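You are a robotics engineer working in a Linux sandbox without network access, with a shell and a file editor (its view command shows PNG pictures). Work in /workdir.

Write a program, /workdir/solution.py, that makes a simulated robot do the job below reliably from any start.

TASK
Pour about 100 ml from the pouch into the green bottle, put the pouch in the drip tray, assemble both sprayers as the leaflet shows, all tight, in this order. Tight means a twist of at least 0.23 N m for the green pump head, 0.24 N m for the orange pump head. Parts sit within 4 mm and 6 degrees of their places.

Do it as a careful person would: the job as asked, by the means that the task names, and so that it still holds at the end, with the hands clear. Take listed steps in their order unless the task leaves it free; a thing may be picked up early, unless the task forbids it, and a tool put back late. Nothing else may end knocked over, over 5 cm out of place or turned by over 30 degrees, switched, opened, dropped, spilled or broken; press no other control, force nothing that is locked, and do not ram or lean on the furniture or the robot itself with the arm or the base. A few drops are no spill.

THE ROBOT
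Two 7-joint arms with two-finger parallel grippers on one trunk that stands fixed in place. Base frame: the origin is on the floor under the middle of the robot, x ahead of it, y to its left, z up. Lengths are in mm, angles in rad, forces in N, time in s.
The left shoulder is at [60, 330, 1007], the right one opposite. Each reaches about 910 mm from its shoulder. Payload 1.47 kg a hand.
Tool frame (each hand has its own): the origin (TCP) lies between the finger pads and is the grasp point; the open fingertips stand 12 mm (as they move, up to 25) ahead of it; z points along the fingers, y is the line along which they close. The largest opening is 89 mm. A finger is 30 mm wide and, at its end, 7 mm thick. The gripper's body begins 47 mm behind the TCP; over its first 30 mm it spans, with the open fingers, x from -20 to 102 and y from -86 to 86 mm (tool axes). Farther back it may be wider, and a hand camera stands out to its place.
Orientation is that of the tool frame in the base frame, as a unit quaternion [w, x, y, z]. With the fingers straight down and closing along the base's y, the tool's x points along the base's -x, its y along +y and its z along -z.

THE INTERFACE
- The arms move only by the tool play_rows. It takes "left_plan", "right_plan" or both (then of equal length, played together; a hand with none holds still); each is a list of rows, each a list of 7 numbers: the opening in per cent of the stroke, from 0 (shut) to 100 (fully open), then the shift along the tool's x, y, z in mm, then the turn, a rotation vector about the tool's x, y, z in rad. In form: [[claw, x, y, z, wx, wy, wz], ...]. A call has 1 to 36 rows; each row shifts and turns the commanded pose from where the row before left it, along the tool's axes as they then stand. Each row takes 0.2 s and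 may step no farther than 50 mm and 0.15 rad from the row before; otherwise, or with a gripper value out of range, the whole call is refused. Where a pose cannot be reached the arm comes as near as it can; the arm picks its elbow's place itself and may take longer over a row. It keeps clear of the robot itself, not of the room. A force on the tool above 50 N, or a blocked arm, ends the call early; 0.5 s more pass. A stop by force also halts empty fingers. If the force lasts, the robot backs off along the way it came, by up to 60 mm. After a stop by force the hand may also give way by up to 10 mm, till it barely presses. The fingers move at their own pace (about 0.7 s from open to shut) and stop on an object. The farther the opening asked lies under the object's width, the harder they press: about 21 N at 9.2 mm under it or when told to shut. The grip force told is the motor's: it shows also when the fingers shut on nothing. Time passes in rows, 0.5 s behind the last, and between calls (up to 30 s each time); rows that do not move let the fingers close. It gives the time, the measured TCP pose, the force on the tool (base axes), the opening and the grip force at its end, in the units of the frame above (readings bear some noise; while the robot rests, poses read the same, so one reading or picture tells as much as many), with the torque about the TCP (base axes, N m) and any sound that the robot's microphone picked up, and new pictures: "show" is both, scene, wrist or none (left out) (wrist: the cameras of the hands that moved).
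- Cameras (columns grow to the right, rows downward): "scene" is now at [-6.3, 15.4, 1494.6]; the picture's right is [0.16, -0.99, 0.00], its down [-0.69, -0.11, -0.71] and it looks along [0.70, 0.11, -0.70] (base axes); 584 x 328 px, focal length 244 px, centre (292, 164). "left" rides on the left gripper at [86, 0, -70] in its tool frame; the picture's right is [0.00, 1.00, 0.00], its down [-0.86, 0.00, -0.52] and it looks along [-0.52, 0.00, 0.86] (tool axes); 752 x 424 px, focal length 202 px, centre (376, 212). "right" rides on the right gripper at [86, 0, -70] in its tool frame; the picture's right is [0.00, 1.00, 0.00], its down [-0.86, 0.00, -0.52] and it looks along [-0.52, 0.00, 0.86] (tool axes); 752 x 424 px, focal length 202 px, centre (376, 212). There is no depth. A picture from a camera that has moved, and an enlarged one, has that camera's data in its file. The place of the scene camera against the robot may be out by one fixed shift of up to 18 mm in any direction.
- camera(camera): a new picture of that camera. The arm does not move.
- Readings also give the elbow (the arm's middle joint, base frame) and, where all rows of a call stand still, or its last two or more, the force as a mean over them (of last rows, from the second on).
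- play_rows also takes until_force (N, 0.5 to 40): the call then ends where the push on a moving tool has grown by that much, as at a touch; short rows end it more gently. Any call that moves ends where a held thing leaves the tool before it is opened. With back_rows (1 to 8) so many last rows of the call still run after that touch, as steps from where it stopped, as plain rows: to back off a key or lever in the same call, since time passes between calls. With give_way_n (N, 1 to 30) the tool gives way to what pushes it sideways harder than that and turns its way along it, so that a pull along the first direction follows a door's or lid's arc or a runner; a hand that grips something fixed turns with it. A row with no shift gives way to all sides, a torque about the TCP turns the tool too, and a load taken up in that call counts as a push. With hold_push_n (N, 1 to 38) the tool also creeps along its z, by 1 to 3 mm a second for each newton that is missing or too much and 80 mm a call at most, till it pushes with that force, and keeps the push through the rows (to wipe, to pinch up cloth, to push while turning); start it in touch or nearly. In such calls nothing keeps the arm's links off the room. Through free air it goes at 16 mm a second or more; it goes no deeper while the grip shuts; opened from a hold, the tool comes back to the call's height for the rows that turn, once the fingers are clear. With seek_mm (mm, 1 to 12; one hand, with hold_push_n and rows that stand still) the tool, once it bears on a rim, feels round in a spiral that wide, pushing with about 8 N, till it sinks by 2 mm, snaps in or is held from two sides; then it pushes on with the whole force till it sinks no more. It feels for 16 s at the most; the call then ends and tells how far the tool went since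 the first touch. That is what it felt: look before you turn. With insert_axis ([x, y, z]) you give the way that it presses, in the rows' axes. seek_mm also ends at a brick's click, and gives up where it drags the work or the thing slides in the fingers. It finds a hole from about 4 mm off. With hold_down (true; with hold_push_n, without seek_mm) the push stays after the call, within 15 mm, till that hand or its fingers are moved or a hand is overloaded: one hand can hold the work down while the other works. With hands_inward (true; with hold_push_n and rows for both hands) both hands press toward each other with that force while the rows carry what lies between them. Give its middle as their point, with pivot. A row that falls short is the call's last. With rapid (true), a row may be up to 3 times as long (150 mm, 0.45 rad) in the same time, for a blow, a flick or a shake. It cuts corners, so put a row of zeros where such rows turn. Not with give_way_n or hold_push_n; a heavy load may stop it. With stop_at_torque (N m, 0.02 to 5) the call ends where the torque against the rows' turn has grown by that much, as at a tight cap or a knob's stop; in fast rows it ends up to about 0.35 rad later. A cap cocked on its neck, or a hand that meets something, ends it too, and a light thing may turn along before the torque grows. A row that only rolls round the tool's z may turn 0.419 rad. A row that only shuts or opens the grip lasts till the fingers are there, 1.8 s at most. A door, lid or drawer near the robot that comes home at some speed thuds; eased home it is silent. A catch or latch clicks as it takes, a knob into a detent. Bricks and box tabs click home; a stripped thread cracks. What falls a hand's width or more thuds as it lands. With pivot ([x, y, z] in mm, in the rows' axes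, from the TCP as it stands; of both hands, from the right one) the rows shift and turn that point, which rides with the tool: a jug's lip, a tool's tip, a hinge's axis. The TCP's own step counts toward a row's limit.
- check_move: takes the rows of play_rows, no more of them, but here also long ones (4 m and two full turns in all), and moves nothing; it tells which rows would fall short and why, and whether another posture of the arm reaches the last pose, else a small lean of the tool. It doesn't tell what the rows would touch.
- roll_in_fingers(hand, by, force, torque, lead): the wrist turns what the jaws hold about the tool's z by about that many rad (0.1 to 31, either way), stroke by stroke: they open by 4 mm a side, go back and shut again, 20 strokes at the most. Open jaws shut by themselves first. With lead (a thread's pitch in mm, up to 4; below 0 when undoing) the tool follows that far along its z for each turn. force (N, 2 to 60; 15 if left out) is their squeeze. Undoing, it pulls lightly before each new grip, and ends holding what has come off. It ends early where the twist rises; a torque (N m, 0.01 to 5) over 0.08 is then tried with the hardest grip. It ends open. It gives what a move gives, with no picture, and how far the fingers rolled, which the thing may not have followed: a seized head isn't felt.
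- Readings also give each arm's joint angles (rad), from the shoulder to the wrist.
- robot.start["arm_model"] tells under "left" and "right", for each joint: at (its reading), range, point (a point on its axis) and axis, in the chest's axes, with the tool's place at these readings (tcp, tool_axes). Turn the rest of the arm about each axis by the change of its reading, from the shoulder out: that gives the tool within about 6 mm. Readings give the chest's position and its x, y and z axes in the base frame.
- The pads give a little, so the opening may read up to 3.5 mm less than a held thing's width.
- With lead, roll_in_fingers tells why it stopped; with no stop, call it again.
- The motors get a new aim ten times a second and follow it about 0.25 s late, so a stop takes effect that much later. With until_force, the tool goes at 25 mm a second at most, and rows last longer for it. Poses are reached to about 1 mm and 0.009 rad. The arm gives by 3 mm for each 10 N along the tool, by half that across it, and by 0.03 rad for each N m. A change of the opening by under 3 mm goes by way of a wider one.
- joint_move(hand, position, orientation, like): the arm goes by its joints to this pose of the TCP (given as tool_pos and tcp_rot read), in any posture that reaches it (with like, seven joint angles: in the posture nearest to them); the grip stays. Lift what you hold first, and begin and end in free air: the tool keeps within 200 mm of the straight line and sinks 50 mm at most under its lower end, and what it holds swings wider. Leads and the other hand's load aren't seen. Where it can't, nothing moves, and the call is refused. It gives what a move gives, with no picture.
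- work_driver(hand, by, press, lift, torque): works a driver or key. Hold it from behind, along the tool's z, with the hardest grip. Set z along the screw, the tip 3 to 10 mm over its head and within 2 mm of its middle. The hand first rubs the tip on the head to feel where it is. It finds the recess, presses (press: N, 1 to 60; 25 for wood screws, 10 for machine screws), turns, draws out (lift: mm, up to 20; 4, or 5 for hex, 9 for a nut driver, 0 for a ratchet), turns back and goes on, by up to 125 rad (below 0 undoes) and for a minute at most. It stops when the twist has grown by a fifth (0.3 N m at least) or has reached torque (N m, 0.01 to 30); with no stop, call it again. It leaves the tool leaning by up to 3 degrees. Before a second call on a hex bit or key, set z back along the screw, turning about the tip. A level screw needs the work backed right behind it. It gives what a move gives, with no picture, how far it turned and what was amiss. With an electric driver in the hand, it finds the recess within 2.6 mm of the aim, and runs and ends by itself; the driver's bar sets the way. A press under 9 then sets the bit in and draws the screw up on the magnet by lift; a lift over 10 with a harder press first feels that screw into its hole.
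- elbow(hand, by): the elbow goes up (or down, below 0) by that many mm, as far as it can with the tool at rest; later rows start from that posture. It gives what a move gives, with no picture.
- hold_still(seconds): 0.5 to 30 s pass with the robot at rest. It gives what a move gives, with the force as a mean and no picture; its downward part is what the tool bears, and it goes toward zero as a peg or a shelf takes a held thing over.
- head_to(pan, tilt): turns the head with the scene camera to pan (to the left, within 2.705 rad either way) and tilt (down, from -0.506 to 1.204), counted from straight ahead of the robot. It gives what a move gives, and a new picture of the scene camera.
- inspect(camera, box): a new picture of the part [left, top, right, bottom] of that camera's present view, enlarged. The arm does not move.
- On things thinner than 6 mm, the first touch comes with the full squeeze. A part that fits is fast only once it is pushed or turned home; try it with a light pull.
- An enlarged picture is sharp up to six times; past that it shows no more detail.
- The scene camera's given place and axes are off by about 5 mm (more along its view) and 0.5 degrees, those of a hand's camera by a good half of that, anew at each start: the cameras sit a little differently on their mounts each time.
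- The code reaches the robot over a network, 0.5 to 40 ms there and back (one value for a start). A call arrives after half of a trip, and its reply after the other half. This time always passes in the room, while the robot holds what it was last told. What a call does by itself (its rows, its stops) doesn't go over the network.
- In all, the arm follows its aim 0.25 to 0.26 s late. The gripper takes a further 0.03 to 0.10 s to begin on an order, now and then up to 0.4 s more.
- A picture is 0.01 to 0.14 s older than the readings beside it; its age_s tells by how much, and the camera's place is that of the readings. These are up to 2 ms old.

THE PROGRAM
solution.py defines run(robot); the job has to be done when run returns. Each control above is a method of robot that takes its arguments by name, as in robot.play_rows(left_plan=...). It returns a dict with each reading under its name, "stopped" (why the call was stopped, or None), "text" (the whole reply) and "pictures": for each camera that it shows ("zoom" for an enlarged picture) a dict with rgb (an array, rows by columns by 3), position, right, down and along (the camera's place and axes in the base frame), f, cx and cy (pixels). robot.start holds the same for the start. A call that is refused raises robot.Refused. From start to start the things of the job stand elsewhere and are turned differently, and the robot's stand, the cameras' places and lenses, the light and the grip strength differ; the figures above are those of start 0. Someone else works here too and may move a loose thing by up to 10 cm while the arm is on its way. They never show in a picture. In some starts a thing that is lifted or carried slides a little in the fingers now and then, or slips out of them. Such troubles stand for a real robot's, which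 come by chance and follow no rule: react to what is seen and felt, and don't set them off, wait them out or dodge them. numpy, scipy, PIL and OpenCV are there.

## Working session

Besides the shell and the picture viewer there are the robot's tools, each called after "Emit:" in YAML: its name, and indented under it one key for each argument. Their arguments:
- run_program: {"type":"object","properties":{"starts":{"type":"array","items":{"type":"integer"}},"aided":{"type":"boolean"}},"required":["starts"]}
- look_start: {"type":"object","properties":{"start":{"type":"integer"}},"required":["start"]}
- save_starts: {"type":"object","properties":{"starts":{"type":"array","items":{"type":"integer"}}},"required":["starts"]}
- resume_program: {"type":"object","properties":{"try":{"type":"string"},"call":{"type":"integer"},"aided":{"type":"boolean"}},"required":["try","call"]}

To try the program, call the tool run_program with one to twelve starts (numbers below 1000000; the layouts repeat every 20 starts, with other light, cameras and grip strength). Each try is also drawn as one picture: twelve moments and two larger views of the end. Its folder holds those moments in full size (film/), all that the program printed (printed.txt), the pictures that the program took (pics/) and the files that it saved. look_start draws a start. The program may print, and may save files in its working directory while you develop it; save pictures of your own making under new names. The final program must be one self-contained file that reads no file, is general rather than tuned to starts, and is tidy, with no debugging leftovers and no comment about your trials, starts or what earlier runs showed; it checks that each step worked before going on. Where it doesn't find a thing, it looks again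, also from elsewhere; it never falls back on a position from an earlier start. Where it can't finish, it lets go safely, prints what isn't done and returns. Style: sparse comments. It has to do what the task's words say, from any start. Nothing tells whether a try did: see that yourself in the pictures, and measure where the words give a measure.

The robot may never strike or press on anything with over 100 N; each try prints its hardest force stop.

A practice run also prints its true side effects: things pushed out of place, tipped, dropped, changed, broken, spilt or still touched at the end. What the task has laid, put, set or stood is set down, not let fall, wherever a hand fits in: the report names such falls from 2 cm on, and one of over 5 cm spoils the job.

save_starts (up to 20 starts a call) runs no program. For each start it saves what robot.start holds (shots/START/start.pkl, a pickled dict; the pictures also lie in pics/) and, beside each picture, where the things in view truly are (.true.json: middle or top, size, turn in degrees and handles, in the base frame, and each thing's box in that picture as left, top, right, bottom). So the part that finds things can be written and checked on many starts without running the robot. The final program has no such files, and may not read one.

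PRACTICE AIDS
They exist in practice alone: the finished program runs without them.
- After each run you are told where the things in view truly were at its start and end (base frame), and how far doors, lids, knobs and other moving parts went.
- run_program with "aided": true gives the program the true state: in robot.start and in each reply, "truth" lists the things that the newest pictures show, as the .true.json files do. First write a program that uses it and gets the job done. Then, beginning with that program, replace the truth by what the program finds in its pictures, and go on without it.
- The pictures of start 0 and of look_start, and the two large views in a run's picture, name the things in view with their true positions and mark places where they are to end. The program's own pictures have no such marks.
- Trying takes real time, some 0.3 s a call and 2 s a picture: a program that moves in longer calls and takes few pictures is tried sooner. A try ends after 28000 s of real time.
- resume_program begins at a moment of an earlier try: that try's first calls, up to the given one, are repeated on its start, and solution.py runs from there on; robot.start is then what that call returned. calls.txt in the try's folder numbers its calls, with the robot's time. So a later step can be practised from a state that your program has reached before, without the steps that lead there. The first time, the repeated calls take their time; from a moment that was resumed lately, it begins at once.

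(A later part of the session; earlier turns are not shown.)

Emit:
run_program:
  starts: [0,3,7,10,11,15,16,18,1,6,8,9]
  aided: true

```text
start 0: the program ran to its end; ended at 141 s after 84 calls; force stops 0; side effects: none; picture: runs/048_start0/film.png
truly, at the start (base frame, mm): pouch middle [588.0, 520.0, 869.0], turned 25.0 degrees; green bottle middle [690.0, 210.0, 824.0], turned -90.0 degrees; spray drip top [800.0, 300.0, 753.0], turned -90.0 degrees; bottle holder middle [735.0, 27.0, 768.0], turned -106.0 degrees; dip tube middle [710.0, -244.0, 848.0], turned -90.0 degrees; orange bottle middle [706.0, -376.0, 824.0], turned -141.0 degrees; dip tube middle [710.0, -296.0, 848.0], turned -90.0 degrees; green pump head middle [641.0, 292.0, 775.0], turned -62.0 degrees; green trigger lever middle [531.0, 266.0, 756.0], turned 94.0 degrees; green nozzle middle [697.0, 347.0, 757.0], turned -148.0 degrees; green sprayer hood middle [626.0, 217.0, 761.0], turned -68.0 degrees; orange pump head middle [606.0, -59.0, 775.0], turned -122.0 degrees; orange trigger lever middle [621.0, -267.0, 756.0], turned -94.0 degrees; orange nozzle middle [583.0, -153.0, 757.0], turned -100.0 degrees; orange sprayer hood middle [579.0, -385.0, 761.0], turned -35.0 degrees
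truly, at the end (base frame, mm): pouch middle [588.0, 520.0, 869.0], turned 25.0 degrees; green bottle middle [690.0, 211.0, 824.0], turned -90.0 degrees; spray drip top [800.0, 300.0, 753.0], turned -90.0 degrees; bottle holder middle [735.0, 27.0, 768.0], turned -106.0 degrees; dip tube middle [711.0, -244.0, 848.0], turned -90.0 degrees; orange bottle middle [706.0, -376.0, 824.0], turned -141.0 degrees; dip tube middle [710.0, -296.0, 848.0], turned -90.0 degrees; green pump head middle [641.0, 292.0, 775.0], turned -62.0 degrees; green trigger lever middle [531.0, 266.0, 756.0], turned 94.0 degrees; green sprayer hood middle [626.0, 217.0, 761.0], turned -68.0 degrees; orange pump head middle [606.0, -59.0, 775.0], turned -122.0 degrees; orange trigger lever middle [621.0, -267.0, 756.0], turned -94.0 degrees; orange nozzle middle [583.0, -153.0, 757.0], turned -100.0 degrees; orange sprayer hood middle [580.0, -385.0, 761.0], turned -35.0 degrees; tube stand middle [710.0, -270.0, 830.0], turned -90.0 degrees; sprayer board middle [690.0, 30.0, 744.0], turned -90.0 degrees

start 3: the program ran to its end; ended at 138 s after 84 calls; force stops 0; side effects: none; picture: runs/048_start3/film.png
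truly, at the start (base frame, mm): pouch middle [700.0, 364.0, 874.0], turned -82.0 degrees; green bottle middle [575.0, 358.0, 824.0], turned 174.0 degrees; spray drip top [815.0, 302.0, 753.0], turned -91.0 degrees; bottle holder middle [702.0, 33.0, 768.0], turned -91.0 degrees; dip tube middle [718.0, -241.0, 848.0], turned -91.0 degrees; orange bottle middle [669.0, -166.0, 824.0], turned 125.0 degrees; dip tube middle [717.0, -293.0, 848.0], turned -91.0 degrees; green pump head middle [567.0, 208.0, 775.0], turned 45.0 degrees; green trigger lever middle [813.0, 120.0, 756.0], turned 156.0 degrees; green nozzle middle [638.0, 352.0, 757.0], turned 25.0 degrees; green sprayer hood middle [514.0, 108.0, 758.0], turned 25.0 degrees; orange pump head middle [563.0, 30.0, 775.0], turned -73.0 degrees; orange trigger lever middle [796.0, 33.0, 756.0], turned 43.0 degrees; orange nozzle middle [574.0, -25.0, 757.0], turned -105.0 degrees; orange sprayer hood middle [537.0, -379.0, 761.0], turned 62.0 degrees
truly, at the end (base frame, mm): pouch middle [700.0, 364.0, 874.0], turned -82.0 degrees; green bottle middle [574.0, 359.0, 824.0], turned 169.0 degrees; spray drip top [815.0, 302.0, 753.0], turned -91.0 degrees; bottle holder middle [702.0, 33.0, 768.0], turned -91.0 degrees; dip tube middle [719.0, -242.0, 848.0], turned -91.0 degrees; orange bottle middle [669.0, -166.0, 824.0], turned 125.0 degrees; dip tube middle [717.0, -293.0, 848.0], turned -91.0 degrees; green pump head middle [567.0, 208.0, 775.0], turned 45.0 degrees; green trigger lever middle [813.0, 120.0, 756.0], turned 156.0 degrees; green nozzle middle [638.0, 352.0, 757.0], turned 25.0 degrees; green sprayer hood middle [514.0, 108.0, 758.0], turned 25.0 degrees; orange pump head middle [563.0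, 30.0, 775.0], turned -73.0 degrees; orange trigger lever middle [796.0, 33.0, 756.0], turned 43.0 degrees; orange nozzle middle [574.0, -25.0, 757.0], turned -105.0 degrees; orange sprayer hood middle [537.0, -379.0, 761.0], turned 62.0 degrees; tube stand middle [718.0, -267.0, 830.0], turned -91.0 degrees

start 7: the program ran to its end; ended at 137 s after 85 calls; force stops 0; side effects: none; picture: runs/048_start7/film.png
truly, at the start (base frame, mm): pouch middle [628.0, 612.0, 869.0], turned -14.0 degrees; green bottle middle [689.0, 222.0, 824.0], turned -96.0 degrees; spray drip top [800.0, 400.0, 753.0], turned -90.0 degrees; bottle holder middle [735.0, 113.0, 768.0], turned -9.0 degrees; dip tube middle [710.0, -144.0, 848.0], turned -90.0 degrees; orange bottle middle [750.0, -278.0, 824.0], turned 41.0 degrees; dip tube middle [710.0, -196.0, 848.0], turned -90.0 degrees; green pump head middle [527.0, 301.0, 775.0], turned -5.0 degrees; green trigger lever middle [500.0, -47.0, 747.0], turned -88.0 degrees; green nozzle middle [718.0, 297.0, 757.0], turned -179.0 degrees; green sprayer hood middle [614.0, 452.0, 761.0], turned -82.0 degrees; orange pump head middle [636.0, -143.0, 775.0], turned 163.0 degrees; orange trigger lever middle [497.0, 146.0, 747.0], turned 91.0 degrees; orange nozzle middle [546.0, -99.0, 757.0], turned 135.0 degrees; orange sprayer hood middle [805.0, -81.0, 761.0], turned 132.0 degrees
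truly, at the end (base frame, mm): pouch middle [628.0, 612.0, 869.0], turned -14.0 degrees; green bottle middle [688.0, 222.0, 824.0], turned -97.0 degrees; spray drip top [800.0, 400.0, 753.0], turned -90.0 degrees; bottle holder middle [735.0, 113.0, 768.0], turned -9.0 degrees; dip tube middle [710.0, -144.0, 848.0], turned -91.0 degrees; orange bottle middle [750.0, -278.0, 824.0], turned 41.0 degrees; dip tube middle [710.0, -196.0, 848.0], turned -90.0 degrees; green pump head middle [527.0, 301.0, 775.0], turned -5.0 degrees; green trigger lever middle [500.0, -47.0, 747.0], turned -88.0 degrees; green nozzle middle [718.0, 297.0, 757.0], turned -179.0 degrees; green sprayer hood middle [614.0, 452.0, 761.0], turned -82.0 degrees; orange pump head middle [636.0, -143.0, 775.0], turned 163.0 degrees; orange trigger lever middle [497.0, 146.0, 747.0], turned 91.0 degrees; orange nozzle middle [546.0, -99.0, 757.0], turned 135.0 degrees; orange sprayer hood middle [805.0, -81.0, 761.0], turned 132.0 degrees; drip tray middle [800.0, 400.0, 755.0], turned -90.0 degrees

start 10: the program ran to its end; ended at 135 s after 84 calls; force stops 0; side effects: none; picture: runs/048_start10/film.png
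truly, at the start (base frame, mm): pouch middle [568.0, 97.0, 874.0], turned -174.0 degrees; green bottle middle [788.0, 14.0, 824.0], turned -4.0 degrees; spray drip top [800.0, 250.0, 753.0], turned -90.0 degrees; bottle holder middle [690.0, -20.0, 768.0], turned -90.0 degrees; dip tube middle [710.0, -294.0, 848.0], turned -90.0 degrees; orange bottle middle [653.0, -550.0, 766.0], turned -180.0 degrees; dip tube middle [710.0, -346.0, 848.0], turned -90.0 degrees; green pump head middle [605.0, -36.0, 775.0], turned -61.0 degrees; green trigger lever middle [520.0, -181.0, 756.0], turned -106.0 degrees; green sprayer hood middle [651.0, 412.0, 761.0], turned -129.0 degrees; orange pump head middle [619.0, -375.0, 775.0], turned 161.0 degrees; orange trigger lever middle [524.0, 24.0, 756.0], turned 28.0 degrees; orange nozzle middle [620.0, -272.0, 757.0], turned 48.0 degrees; orange sprayer hood middle [774.0, -363.0, 761.0], turned 86.0 degrees
truly, at the end (base frame, mm): pouch middle [568.0, 97.0, 874.0], turned -174.0 degrees; green bottle middle [790.0, 14.0, 824.0], turned -4.0 degrees; spray drip top [800.0, 250.0, 753.0], turned -90.0 degrees; bottle holder middle [690.0, -20.0, 768.0], turned -90.0 degrees; dip tube middle [711.0, -294.0, 848.0], turned -90.0 degrees; orange bottle middle [653.0, -550.0, 766.0], turned -180.0 degrees; dip tube middle [710.0, -346.0, 848.0], turned -90.0 degrees; green pump head middle [605.0, -36.0, 775.0], turned -61.0 degrees; green trigger lever middle [520.0, -181.0, 756.0], turned -106.0 degrees; green nozzle middle [782.0, 77.0, 757.0], turned 53.0 degrees; green sprayer hood middle [651.0, 412.0, 761.0], turned -129.0 degrees; orange pump head middle [619.0, -375.0, 775.0], turned 161.0 degrees; orange trigger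 lever middle [524.0, 24.0, 756.0], turned 28.0 degrees; orange nozzle middle [620.0, -272.0, 757.0], turned 48.0 degrees; orange sprayer hood middle [774.0, -363.0, 761.0], turned 86.0 degrees; drip tray middle [800.0, 250.0, 755.0], turned -90.0 degrees

start 11: the program ran to its end; ended at 100 s after 59 calls; force stops 0; side effects: none; picture: runs/048_start11/film.png
truly, at the start (base frame, mm): pouch middle [625.0, 321.0, 874.0], turned 176.0 degrees; green bottle middle [570.0, 152.0, 824.0], turned 50.0 degrees; spray drip top [800.0, 200.0, 753.0], turned -90.0 degrees; bottle holder middle [731.0, -52.0, 768.0], turned -90.0 degrees; dip tube middle [710.0, -344.0, 848.0], turned -90.0 degrees; orange bottle middle [590.0, -438.0, 824.0], turned 146.0 degrees; dip tube middle [710.0, -396.0, 848.0], turned -90.0 degrees; green pump head middle [543.0, 73.0, 775.0], turned -11.0 degrees; green trigger lever middle [616.0, -21.0, 756.0], turned -103.0 degrees; green nozzle middle [673.0, 257.0, 757.0], turned -79.0 degrees; green sprayer hood middle [690.0, 405.0, 752.0], turned 3.0 degrees; orange pump head middle [545.0, -239.0, 775.0], turned 63.0 degrees; orange trigger lever middle [630.0, -118.0, 756.0], turned 29.0 degrees; orange sprayer hood middle [509.0, -318.0, 758.0], turned -142.0 degrees
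truly, at the end (base frame, mm): pouch middle [625.0, 321.0, 874.0], turned 176.0 degrees; green bottle middle [569.0, 153.0, 824.0], turned 50.0 degrees; spray drip top [800.0, 200.0, 753.0], turned -90.0 degrees; bottle holder middle [731.0, -52.0, 768.0], turned -90.0 degrees; dip tube middle [711.0, -345.0, 848.0], turned -90.0 degrees; orange bottle middle [590.0, -438.0, 824.0], turned 146.0 degrees; dip tube middle [710.0, -396.0, 848.0], turned -90.0 degrees; green pump head middle [543.0, 73.0, 775.0], turned -11.0 degrees; green trigger lever middle [616.0, -21.0, 756.0], turned -103.0 degrees; green nozzle middle [673.0, 257.0, 757.0], turned -79.0 degrees; green sprayer hood middle [690.0, 405.0, 752.0], turned 3.0 degrees; orange pump head middle [545.0, -239.0, 775.0], turned 63.0 degrees; orange trigger lever middle [630.0, -118.0, 756.0], turned 29.0 degrees; orange nozzle middle [779.0, -437.0, 757.0], turned 175.0 degrees; orange sprayer hood middle [509.0, -318.0, 758.0], turned -142.0 degrees; drip tray middle [800.0, 200.0, 755.0], turned -90.0 degrees

start 15: the program ran to its end; ended at 100 s after 58 calls; force stops 0; side effects: none; picture: runs/048_start15/film.png
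truly, at the start (base frame, mm): pouch middle [730.0, 452.0, 874.0], turned 88.0 degrees; green bottle middle [697.0, 182.0, 824.0], turned 94.0 degrees; spray drip top [850.0, 300.0, 753.0], turned -90.0 degrees; bottle holder middle [718.0, 75.0, 768.0], turned -9.0 degrees; dip tube middle [760.0, -244.0, 848.0], turned -90.0 degrees; orange bottle middle [672.0, -330.0, 824.0], turned -52.0 degrees; dip tube middle [760.0, -296.0, 848.0], turned -90.0 degrees; green pump head middle [674.0, -41.0, 775.0], turned -58.0 degrees; green trigger lever middle [558.0, 113.0, 747.0], turned 77.0 degrees; green nozzle middle [654.0, 331.0, 757.0], turned 167.0 degrees; green sprayer hood middle [661.0, 495.0, 756.0], turned 120.0 degrees; orange pump head middle [588.0, -386.0, 775.0], turned 93.0 degrees; orange trigger lever middle [591.0, -242.0, 756.0], turned -118.0 degrees; orange sprayer hood middle [663.0, -415.0, 760.0], turned 130.0 degrees
truly, at the end (base frame, mm): pouch middle [730.0, 452.0, 874.0], turned 88.0 degrees; green bottle middle [697.0, 182.0, 824.0], turned 100.0 degrees; spray drip top [850.0, 300.0, 753.0], turned -90.0 degrees; bottle holder middle [718.0, 75.0, 768.0], turned -9.0 degrees; dip tube middle [760.0, -244.0, 848.0], turned -78.0 degrees; orange bottle middle [672.0, -330.0, 824.0], turned -52.0 degrees; dip tube middle [760.0, -296.0, 848.0], turned -90.0 degrees; green pump head middle [674.0, -41.0, 775.0], turned -58.0 degrees; green trigger lever middle [558.0, 113.0, 747.0], turned 77.0 degrees; green nozzle middle [654.0, 331.0, 757.0], turned 167.0 degrees; green sprayer hood middle [661.0, 495.0, 756.0], turned 120.0 degrees; orange pump head middle [588.0, -386.0, 775.0], turned 93.0 degrees; orange trigger lever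 middle [591.0, -242.0, 756.0], turned -118.0 degrees; orange sprayer hood middle [663.0, -415.0, 760.0], turned 130.0 degrees; sprayer board middle [740.0, 30.0, 744.0], turned -90.0 degrees; drip tray middle [850.0, 300.0, 755.0], turned -90.0 degrees

start 16: the program ran to its end; ended at 145 s after 96 calls; force stops 0; side effects: none; picture: runs/048_start16/film.png
truly, at the start (base frame, mm): pouch middle [685.0, 340.0, 874.0], turned 90.0 degrees; green bottle middle [576.0, 310.0, 824.0], turned -94.0 degrees; spray drip top [800.0, 300.0, 753.0], turned -90.0 degrees; bottle holder middle [690.0, 30.0, 768.0], turned -90.0 degrees; dip tube middle [710.0, -244.0, 848.0], turned -90.0 degrees; orange bottle middle [788.0, 39.0, 824.0], turned 8.0 degrees; dip tube middle [710.0, -296.0, 848.0], turned -90.0 degrees; green pump head middle [556.0, 166.0, 775.0], turned 93.0 degrees; green trigger lever middle [513.0, 96.0, 753.0], turned 122.0 degrees; green sprayer hood middle [612.0, 425.0, 761.0], turned -159.0 degrees; orange pump head middle [637.0, -363.0, 775.0], turned 50.0 degrees; orange trigger lever middle [618.0, 145.0, 756.0], turned -91.0 degrees; orange nozzle middle [590.0, 37.0, 757.0], turned -177.0 degrees; orange sprayer hood middle [551.0, -385.0, 761.0], turned 145.0 degrees
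truly, at the end (base frame, mm): pouch middle [685.0, 340.0, 874.0], turned 90.0 degrees; green bottle middle [577.0, 309.0, 824.0], turned -95.0 degrees; spray drip top [800.0, 300.0, 753.0], turned -90.0 degrees; bottle holder middle [690.0, 30.0, 768.0], turned -90.0 degrees; dip tube middle [711.0, -244.0, 848.0], turned -90.0 degrees; orange bottle middle [788.0, 39.0, 824.0], turned 8.0 degrees; dip tube middle [710.0, -296.0, 848.0], turned -90.0 degrees; green pump head middle [556.0, 166.0, 775.0], turned 93.0 degrees; green trigger lever middle [513.0, 96.0, 753.0], turned 122.0 degrees; green sprayer hood middle [611.0, 367.0, 761.0], turned -141.0 degrees; orange pump head middle [637.0, -363.0, 775.0], turned 50.0 degrees; orange trigger lever middle [618.0, 145.0, 756.0], turned -91.0 degrees; orange nozzle middle [590.0, 37.0, 757.0], turned -177.0 degrees; orange sprayer hood middle [553.0, -385.0, 761.0], turned 145.0 degrees; tube stand middle [710.0, -270.0, 830.0], turned -90.0 degrees; sprayer board middle [690.0, 30.0, 744.0], turned -90.0 degrees

start 18: the program ran to its end; ended at 141 s after 87 calls; force stops 0; side effects: none; picture: runs/048_start18/film.png
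truly, at the start (base frame, mm): pouch middle [689.0, 353.0, 874.0], turned -100.0 degrees; green bottle middle [679.0, 223.0, 824.0], turned 87.0 degrees; spray drip top [802.0, 198.0, 753.0], turned 92.0 degrees; bottle holder middle [690.0, 30.0, 768.0], turned -90.0 degrees; dip tube middle [710.0, -244.0, 848.0], turned -90.0 degrees; orange bottle middle [784.0, 8.0, 824.0], turned 160.0 degrees; dip tube middle [710.0, -296.0, 848.0], turned -90.0 degrees; green pump head middle [586.0, 130.0, 775.0], turned -52.0 degrees; green trigger lever middle [504.0, 148.0, 750.0], turned 117.0 degrees; green nozzle middle [488.0, 45.0, 748.0], turned -63.0 degrees; green sprayer hood middle [595.0, 244.0, 761.0], turned -59.0 degrees; orange pump head middle [619.0, -166.0, 775.0], turned 154.0 degrees; orange trigger lever middle [731.0, -141.0, 756.0], turned -74.0 degrees; orange nozzle middle [485.0, -93.0, 748.0], turned 105.0 degrees; orange sprayer hood middle [740.0, -388.0, 761.0], turned 133.0 degrees
truly, at the end (base frame, mm): pouch middle [689.0, 353.0, 874.0], turned -100.0 degrees; green bottle middle [679.0, 224.0, 824.0], turned 93.0 degrees; spray drip top [802.0, 198.0, 753.0], turned 92.0 degrees; bottle holder middle [690.0, 30.0, 768.0], turned -90.0 degrees; dip tube middle [711.0, -244.0, 848.0], turned -101.0 degrees; orange bottle middle [784.0, 8.0, 824.0], turned 160.0 degrees; dip tube middle [710.0, -296.0, 848.0], turned -90.0 degrees; green pump head middle [586.0, 130.0, 775.0], turned -52.0 degrees; green trigger lever middle [504.0, 148.0, 750.0], turned 117.0 degrees; green nozzle middle [488.0, 45.0, 748.0], turned -63.0 degrees; green sprayer hood middle [595.0, 245.0, 761.0], turned -59.0 degrees; orange pump head middle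 [619.0, -166.0, 775.0], turned 154.0 degrees; orange trigger lever middle [731.0, -141.0, 756.0], turned -74.0 degrees; orange nozzle middle [485.0, -93.0, 748.0], turned 105.0 degrees; orange sprayer hood middle [740.0, -388.0, 761.0], turned 133.0 degrees; drip tray middle [802.0, 198.0, 755.0], turned 92.0 degrees

start 1: the program ran to its end; ended at 133 s after 86 calls; force stops 0; side effects: none; picture: runs/048_start1/film.png
truly, at the start (base frame, mm): pouch middle [698.0, 378.0, 874.0], turned 85.0 degrees; green bottle middle [775.0, 120.0, 824.0], turned -78.0 degrees; spray drip top [800.0, 300.0, 753.0], turned -90.0 degrees; bottle holder middle [653.0, 31.0, 768.0], turned -89.0 degrees; dip tube middle [710.0, -244.0, 848.0], turned -90.0 degrees; orange bottle middle [607.0, -307.0, 824.0], turned 68.0 degrees; dip tube middle [710.0, -296.0, 848.0], turned -90.0 degrees; green pump head middle [571.0, 539.0, 757.0], turned -166.0 degrees; green trigger lever middle [507.0, 71.0, 747.0], turned -95.0 degrees; green nozzle middle [694.0, 270.0, 757.0], turned 97.0 degrees; green sprayer hood middle [581.0, 254.0, 761.0], turned -105.0 degrees; orange pump head middle [641.0, -392.0, 775.0], turned 97.0 degrees; orange trigger lever middle [498.0, 221.0, 747.0], turned 93.0 degrees; orange nozzle middle [577.0, -57.0, 757.0], turned -18.0 degrees; orange sprayer hood middle [499.0, -306.0, 752.0], turned -87.0 degrees
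truly, at the end (base frame, mm): pouch middle [698.0, 378.0, 874.0], turned 85.0 degrees; green bottle middle [874.0, 59.0, 770.0], turned 2.0 degrees; spray drip top [800.0, 300.0, 753.0], turned -90.0 degrees; bottle holder middle [653.0, 31.0, 768.0], turned -89.0 degrees; dip tube middle [711.0, -243.0, 848.0], turned -90.0 degrees; orange bottle middle [607.0, -307.0, 824.0], turned 67.0 degrees; dip tube middle [710.0, -296.0, 848.0], turned -90.0 degrees; green pump head middle [571.0, 539.0, 757.0], turned -166.0 degrees; green trigger lever middle [507.0, 71.0, 747.0], turned -95.0 degrees; green nozzle middle [694.0, 270.0, 757.0], turned 97.0 degrees; green sprayer hood middle [581.0, 255.0, 761.0], turned -105.0 degrees; orange pump head middle [641.0, -392.0, 775.0], turned 97.0 degrees; orange trigger lever middle [498.0, 221.0, 747.0], turned 93.0 degrees; orange nozzle middle [577.0, -57.0, 757.0], turned -19.0 degrees; orange sprayer hood middle [499.0, -306.0, 752.0], turned -87.0 degrees; drip tray middle [800.0, 300.0, 755.0], turned -90.0 degrees

start 6: the program ran to its end; ended at 139 s after 85 calls; force stops 0; side effects: none; picture: runs/048_start6/film.png
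truly, at the start (base frame, mm): pouch middle [697.0, 390.0, 874.0], turned -91.0 degrees; green bottle middle [533.0, 216.0, 824.0], turned -116.0 degrees; spray drip top [789.0, 215.0, 753.0], turned 89.0 degrees; bottle holder middle [689.0, -23.0, 768.0], turned -90.0 degrees; dip tube middle [709.0, -297.0, 848.0], turned -90.0 degrees; orange bottle middle [731.0, -436.0, 824.0], turned -24.0 degrees; dip tube middle [709.0, -349.0, 848.0], turned -90.0 degrees; green pump head middle [504.0, -13.0, 771.0], turned 16.0 degrees; green trigger lever middle [791.0, -39.0, 756.0], turned -75.0 degrees; green nozzle middle [550.0, 447.0, 748.0], turned 26.0 degrees; green sprayer hood middle [596.0, 45.0, 761.0], turned 81.0 degrees; orange pump head middle [680.0, -207.0, 775.0], turned -116.0 degrees; orange trigger lever middle [807.0, -265.0, 756.0], turned 120.0 degrees; orange nozzle middle [669.0, -426.0, 757.0], turned -76.0 degrees; orange sprayer hood middle [543.0, -469.0, 760.0], turned 140.0 degrees
truly, at the end (base frame, mm): pouch middle [697.0, 390.0, 874.0], turned -91.0 degrees; green bottle middle [534.0, 215.0, 824.0], turned -115.0 degrees; spray drip top [789.0, 215.0, 753.0], turned 89.0 degrees; bottle holder middle [689.0, -23.0, 768.0], turned -90.0 degrees; dip tube middle [710.0, -297.0, 848.0], turned -90.0 degrees; orange bottle middle [731.0, -436.0, 824.0], turned -24.0 degrees; dip tube middle [709.0, -349.0, 848.0], turned -90.0 degrees; green pump head middle [504.0, -13.0, 771.0], turned 16.0 degrees; green trigger lever middle [791.0, -39.0, 756.0], turned -75.0 degrees; green nozzle middle [550.0, 447.0, 748.0], turned 26.0 degrees; green sprayer hood middle [596.0, 44.0, 761.0], turned 81.0 degrees; orange pump head middle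 [680.0, -207.0, 775.0], turned -116.0 degrees; orange trigger lever middle [807.0, -265.0, 756.0], turned 120.0 degrees; orange nozzle middle [669.0, -426.0, 757.0], turned -76.0 degrees; orange sprayer hood middle [543.0, -470.0, 760.0], turned 140.0 degrees; sprayer board middle [689.0, -23.0, 744.0], turned -90.0 degrees

start 8: the program ran to its end; ended at 133 s after 85 calls; force stops 0; side effects: none; picture: runs/048_start8/film.png
truly, at the start (base frame, mm): pouch middle [675.0, 318.0, 874.0], turned -79.0 degrees; green bottle middle [730.0, -3.0, 824.0], turned 82.0 degrees; spray drip top [800.0, 200.0, 753.0], turned -90.0 degrees; bottle holder middle [685.0, -158.0, 768.0], turned -1.0 degrees; dip tube middle [710.0, -344.0, 848.0], turned -90.0 degrees; orange bottle middle [794.0, -283.0, 824.0], turned 70.0 degrees; dip tube middle [710.0, -396.0, 848.0], turned -90.0 degrees; green pump head middle [697.0, 192.0, 775.0], turned 95.0 degrees; green trigger lever middle [529.0, 268.0, 756.0], turned 175.0 degrees; green sprayer hood middle [524.0, 356.0, 761.0], turned -134.0 degrees; orange pump head middle [594.0, -319.0, 775.0], turned 158.0 degrees; orange trigger lever middle [492.0, -169.0, 747.0], turned 92.0 degrees; orange nozzle middle [509.0, -233.0, 748.0], turned 77.0 degrees; orange sprayer hood middle [578.0, -248.0, 761.0], turned -22.0 degrees
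truly, at the end (base frame, mm): pouch middle [675.0, 318.0, 874.0], turned -79.0 degrees; green bottle middle [730.0, -3.0, 824.0], turned 82.0 degrees; spray drip top [800.0, 200.0, 753.0], turned -90.0 degrees; bottle holder middle [685.0, -158.0, 768.0], turned -1.0 degrees; dip tube middle [711.0, -344.0, 848.0], turned -90.0 degrees; orange bottle middle [794.0, -283.0, 824.0], turned 70.0 degrees; dip tube middle [710.0, -396.0, 848.0], turned -90.0 degrees; green pump head middle [697.0, 192.0, 775.0], turned 95.0 degrees; green trigger lever middle [529.0, 268.0, 756.0], turned 175.0 degrees; green nozzle middle [640.0, 128.0, 757.0], turned 169.0 degrees; green sprayer hood middle [524.0, 356.0, 761.0], turned -134.0 degrees; orange pump head middle [594.0, -319.0, 775.0], turned 158.0 degrees; orange trigger lever middle [492.0, -169.0, 747.0], turned 92.0 degrees; orange nozzle middle [509.0, -233.0, 748.0], turned 77.0 degrees; orange sprayer hood middle [578.0, -248.0, 761.0], turned -22.0 degrees; drip tray middle [800.0, 200.0, 755.0], turned -90.0 degrees

start 9: the program ran to its end; ended at 11 s after 5 calls; force stops 0; side effects: none; picture: runs/048_start9/film.png
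truly, at the start (base frame, mm): pouch middle [661.0, 316.0, 874.0], turned -93.0 degrees; green bottle middle [694.0, 208.0, 824.0], turned -90.0 degrees; bottle holder middle [814.0, -60.0, 768.0], turned 94.0 degrees; dip tube middle [715.0, -246.0, 848.0], turned -90.0 degrees; orange bottle middle [656.0, -367.0, 824.0], turned -25.0 degrees; dip tube middle [715.0, -298.0, 848.0], turned -90.0 degrees; green pump head middle [537.0, 253.0, 775.0], turned 44.0 degrees; green trigger lever middle [615.0, -188.0, 756.0], turned -133.0 degrees; green nozzle middle [666.0, 26.0, 757.0], turned 2.0 degrees; green sprayer hood middle [683.0, 135.0, 761.0], turned -100.0 degrees; orange pump head middle [695.0, -39.0, 775.0], turned 109.0 degrees; orange trigger lever middle [592.0, 17.0, 756.0], turned -88.0 degrees; orange nozzle middle [510.0, -139.0, 748.0], turned -168.0 degrees; orange sprayer hood middle [535.0, -226.0, 761.0], turned -16.0 degrees
truly, at the end (base frame, mm): pouch middle [661.0, 316.0, 874.0], turned -93.0 degrees; green bottle middle [694.0, 208.0, 824.0], turned -90.0 degrees; spray drip top [800.0, 260.0, 753.0], turned 76.0 degrees; bottle holder middle [814.0, -60.0, 768.0], turned 94.0 degrees; dip tube middle [715.0, -246.0, 848.0], turned -90.0 degrees; orange bottle middle [656.0, -367.0, 824.0], turned -25.0 degrees; dip tube middle [715.0, -298.0, 848.0], turned -90.0 degrees; green pump head middle [537.0, 253.0, 775.0], turned 44.0 degrees; green trigger lever middle [615.0, -188.0, 756.0], turned -133.0 degrees; green nozzle middle [666.0, 26.0, 757.0], turned 2.0 degrees; green sprayer hood middle [683.0, 135.0, 761.0], turned -100.0 degrees; orange pump head middle [695.0, -39.0, 775.0], turned 109.0 degrees; orange trigger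 lever middle [592.0, 17.0, 756.0], turned -88.0 degrees; orange nozzle middle [510.0, -139.0, 748.0], turned -168.0 degrees; orange sprayer hood middle [535.0, -226.0, 761.0], turned -16.0 degrees
```

```bash
cd /workdir; for d in runs/048_*; do echo "${d##*/}:"; awk '/^#[0-9]/{n=$1" "$2} /^!!|## trouble/{print "  ",n,$0}' $d/log.txt | sed 's/  */ /g' | head -12; done; grep -B3 -A3 'left the tool' runs/048_start1{,6}/log.txt | cut -c18-250
```

```text
048_start0:
048_start1:
 #55 t=91 !! slid green bottle by [ 45. -66. -196.] tilt 0>65 yaw -38.0
 #56 t=92 !! slid green bottle by [ 96. 7. -47.] tilt 65>96 yaw 6.0
 #56 t=92 ## trouble the green bottle slipped out of the fingers
048_start10:
 #73 t=116 !! slid green sprayer hood by [-1. -0. -2.] tilt 0>1 yaw -129.0
048_start11:
048_start15:
048_start16:
 #62 t=98 !! moved green sprayer hood by [ 0. -5. 0.] tilt 0>0 yaw -158.0
 #63 t=99 !! moved green sprayer hood by [ -1. -53. 0.] tilt 0>0 yaw -141.0
 #66 t=103 ## trouble the fingers missed the green hood
048_start18:
 #84 t=135 !! slid green sprayer hood by [-0. 0. -3.] tilt 0>1 yaw -59.0
048_start3:
 #69 t=114 !! slid orange sprayer hood by [-0. 0. -4.] tilt 0>1 yaw 62.0
048_start6:
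048_start7:
 #80 t=128 !! slid green sprayer hood by [ 1. 0. -6.] tilt 0>2 yaw -82.0
048_start8:
048_start9:
og.txt-#54 t=90 run<<module><_run_code ~1.5 L [774.9 120.0 1023.7] F[0.6 -0.3 -0.2] Tz-0.01 w33.4 
og.txt-#55 t=91 run<<module><_run_code ~2.3 L [694.4 120.8 1125.0] F[-0.6 0.8 0.1] Tz-0.02 w25.9 heard: thud
og.txt-!! slid green bottle by [  45.  -66. -196.] tilt 0>65 yaw -38.0
og.txt:#56 t=92 run<<module><_run_code ~2.4 L [724.9 119.3 1098.6] F[-0.4 -0.5 3.4] Tz0.0 w0.2 stopped in row 3 (left hand): the held thing left the tool; the commanded pose is now the measured one
og.txt-!! slid green bottle by [ 96.   7. -47.] tilt 65>96 yaw 6.0
og.txt-## trouble the green bottle slipped out of the fingers
og.txt-#57 t=93 jaws<withdraw<run ~1.7 L [726.0 120.3 1085.2] F[0.3 0.13 -0.08] Tz-0.02 w54.1 
```

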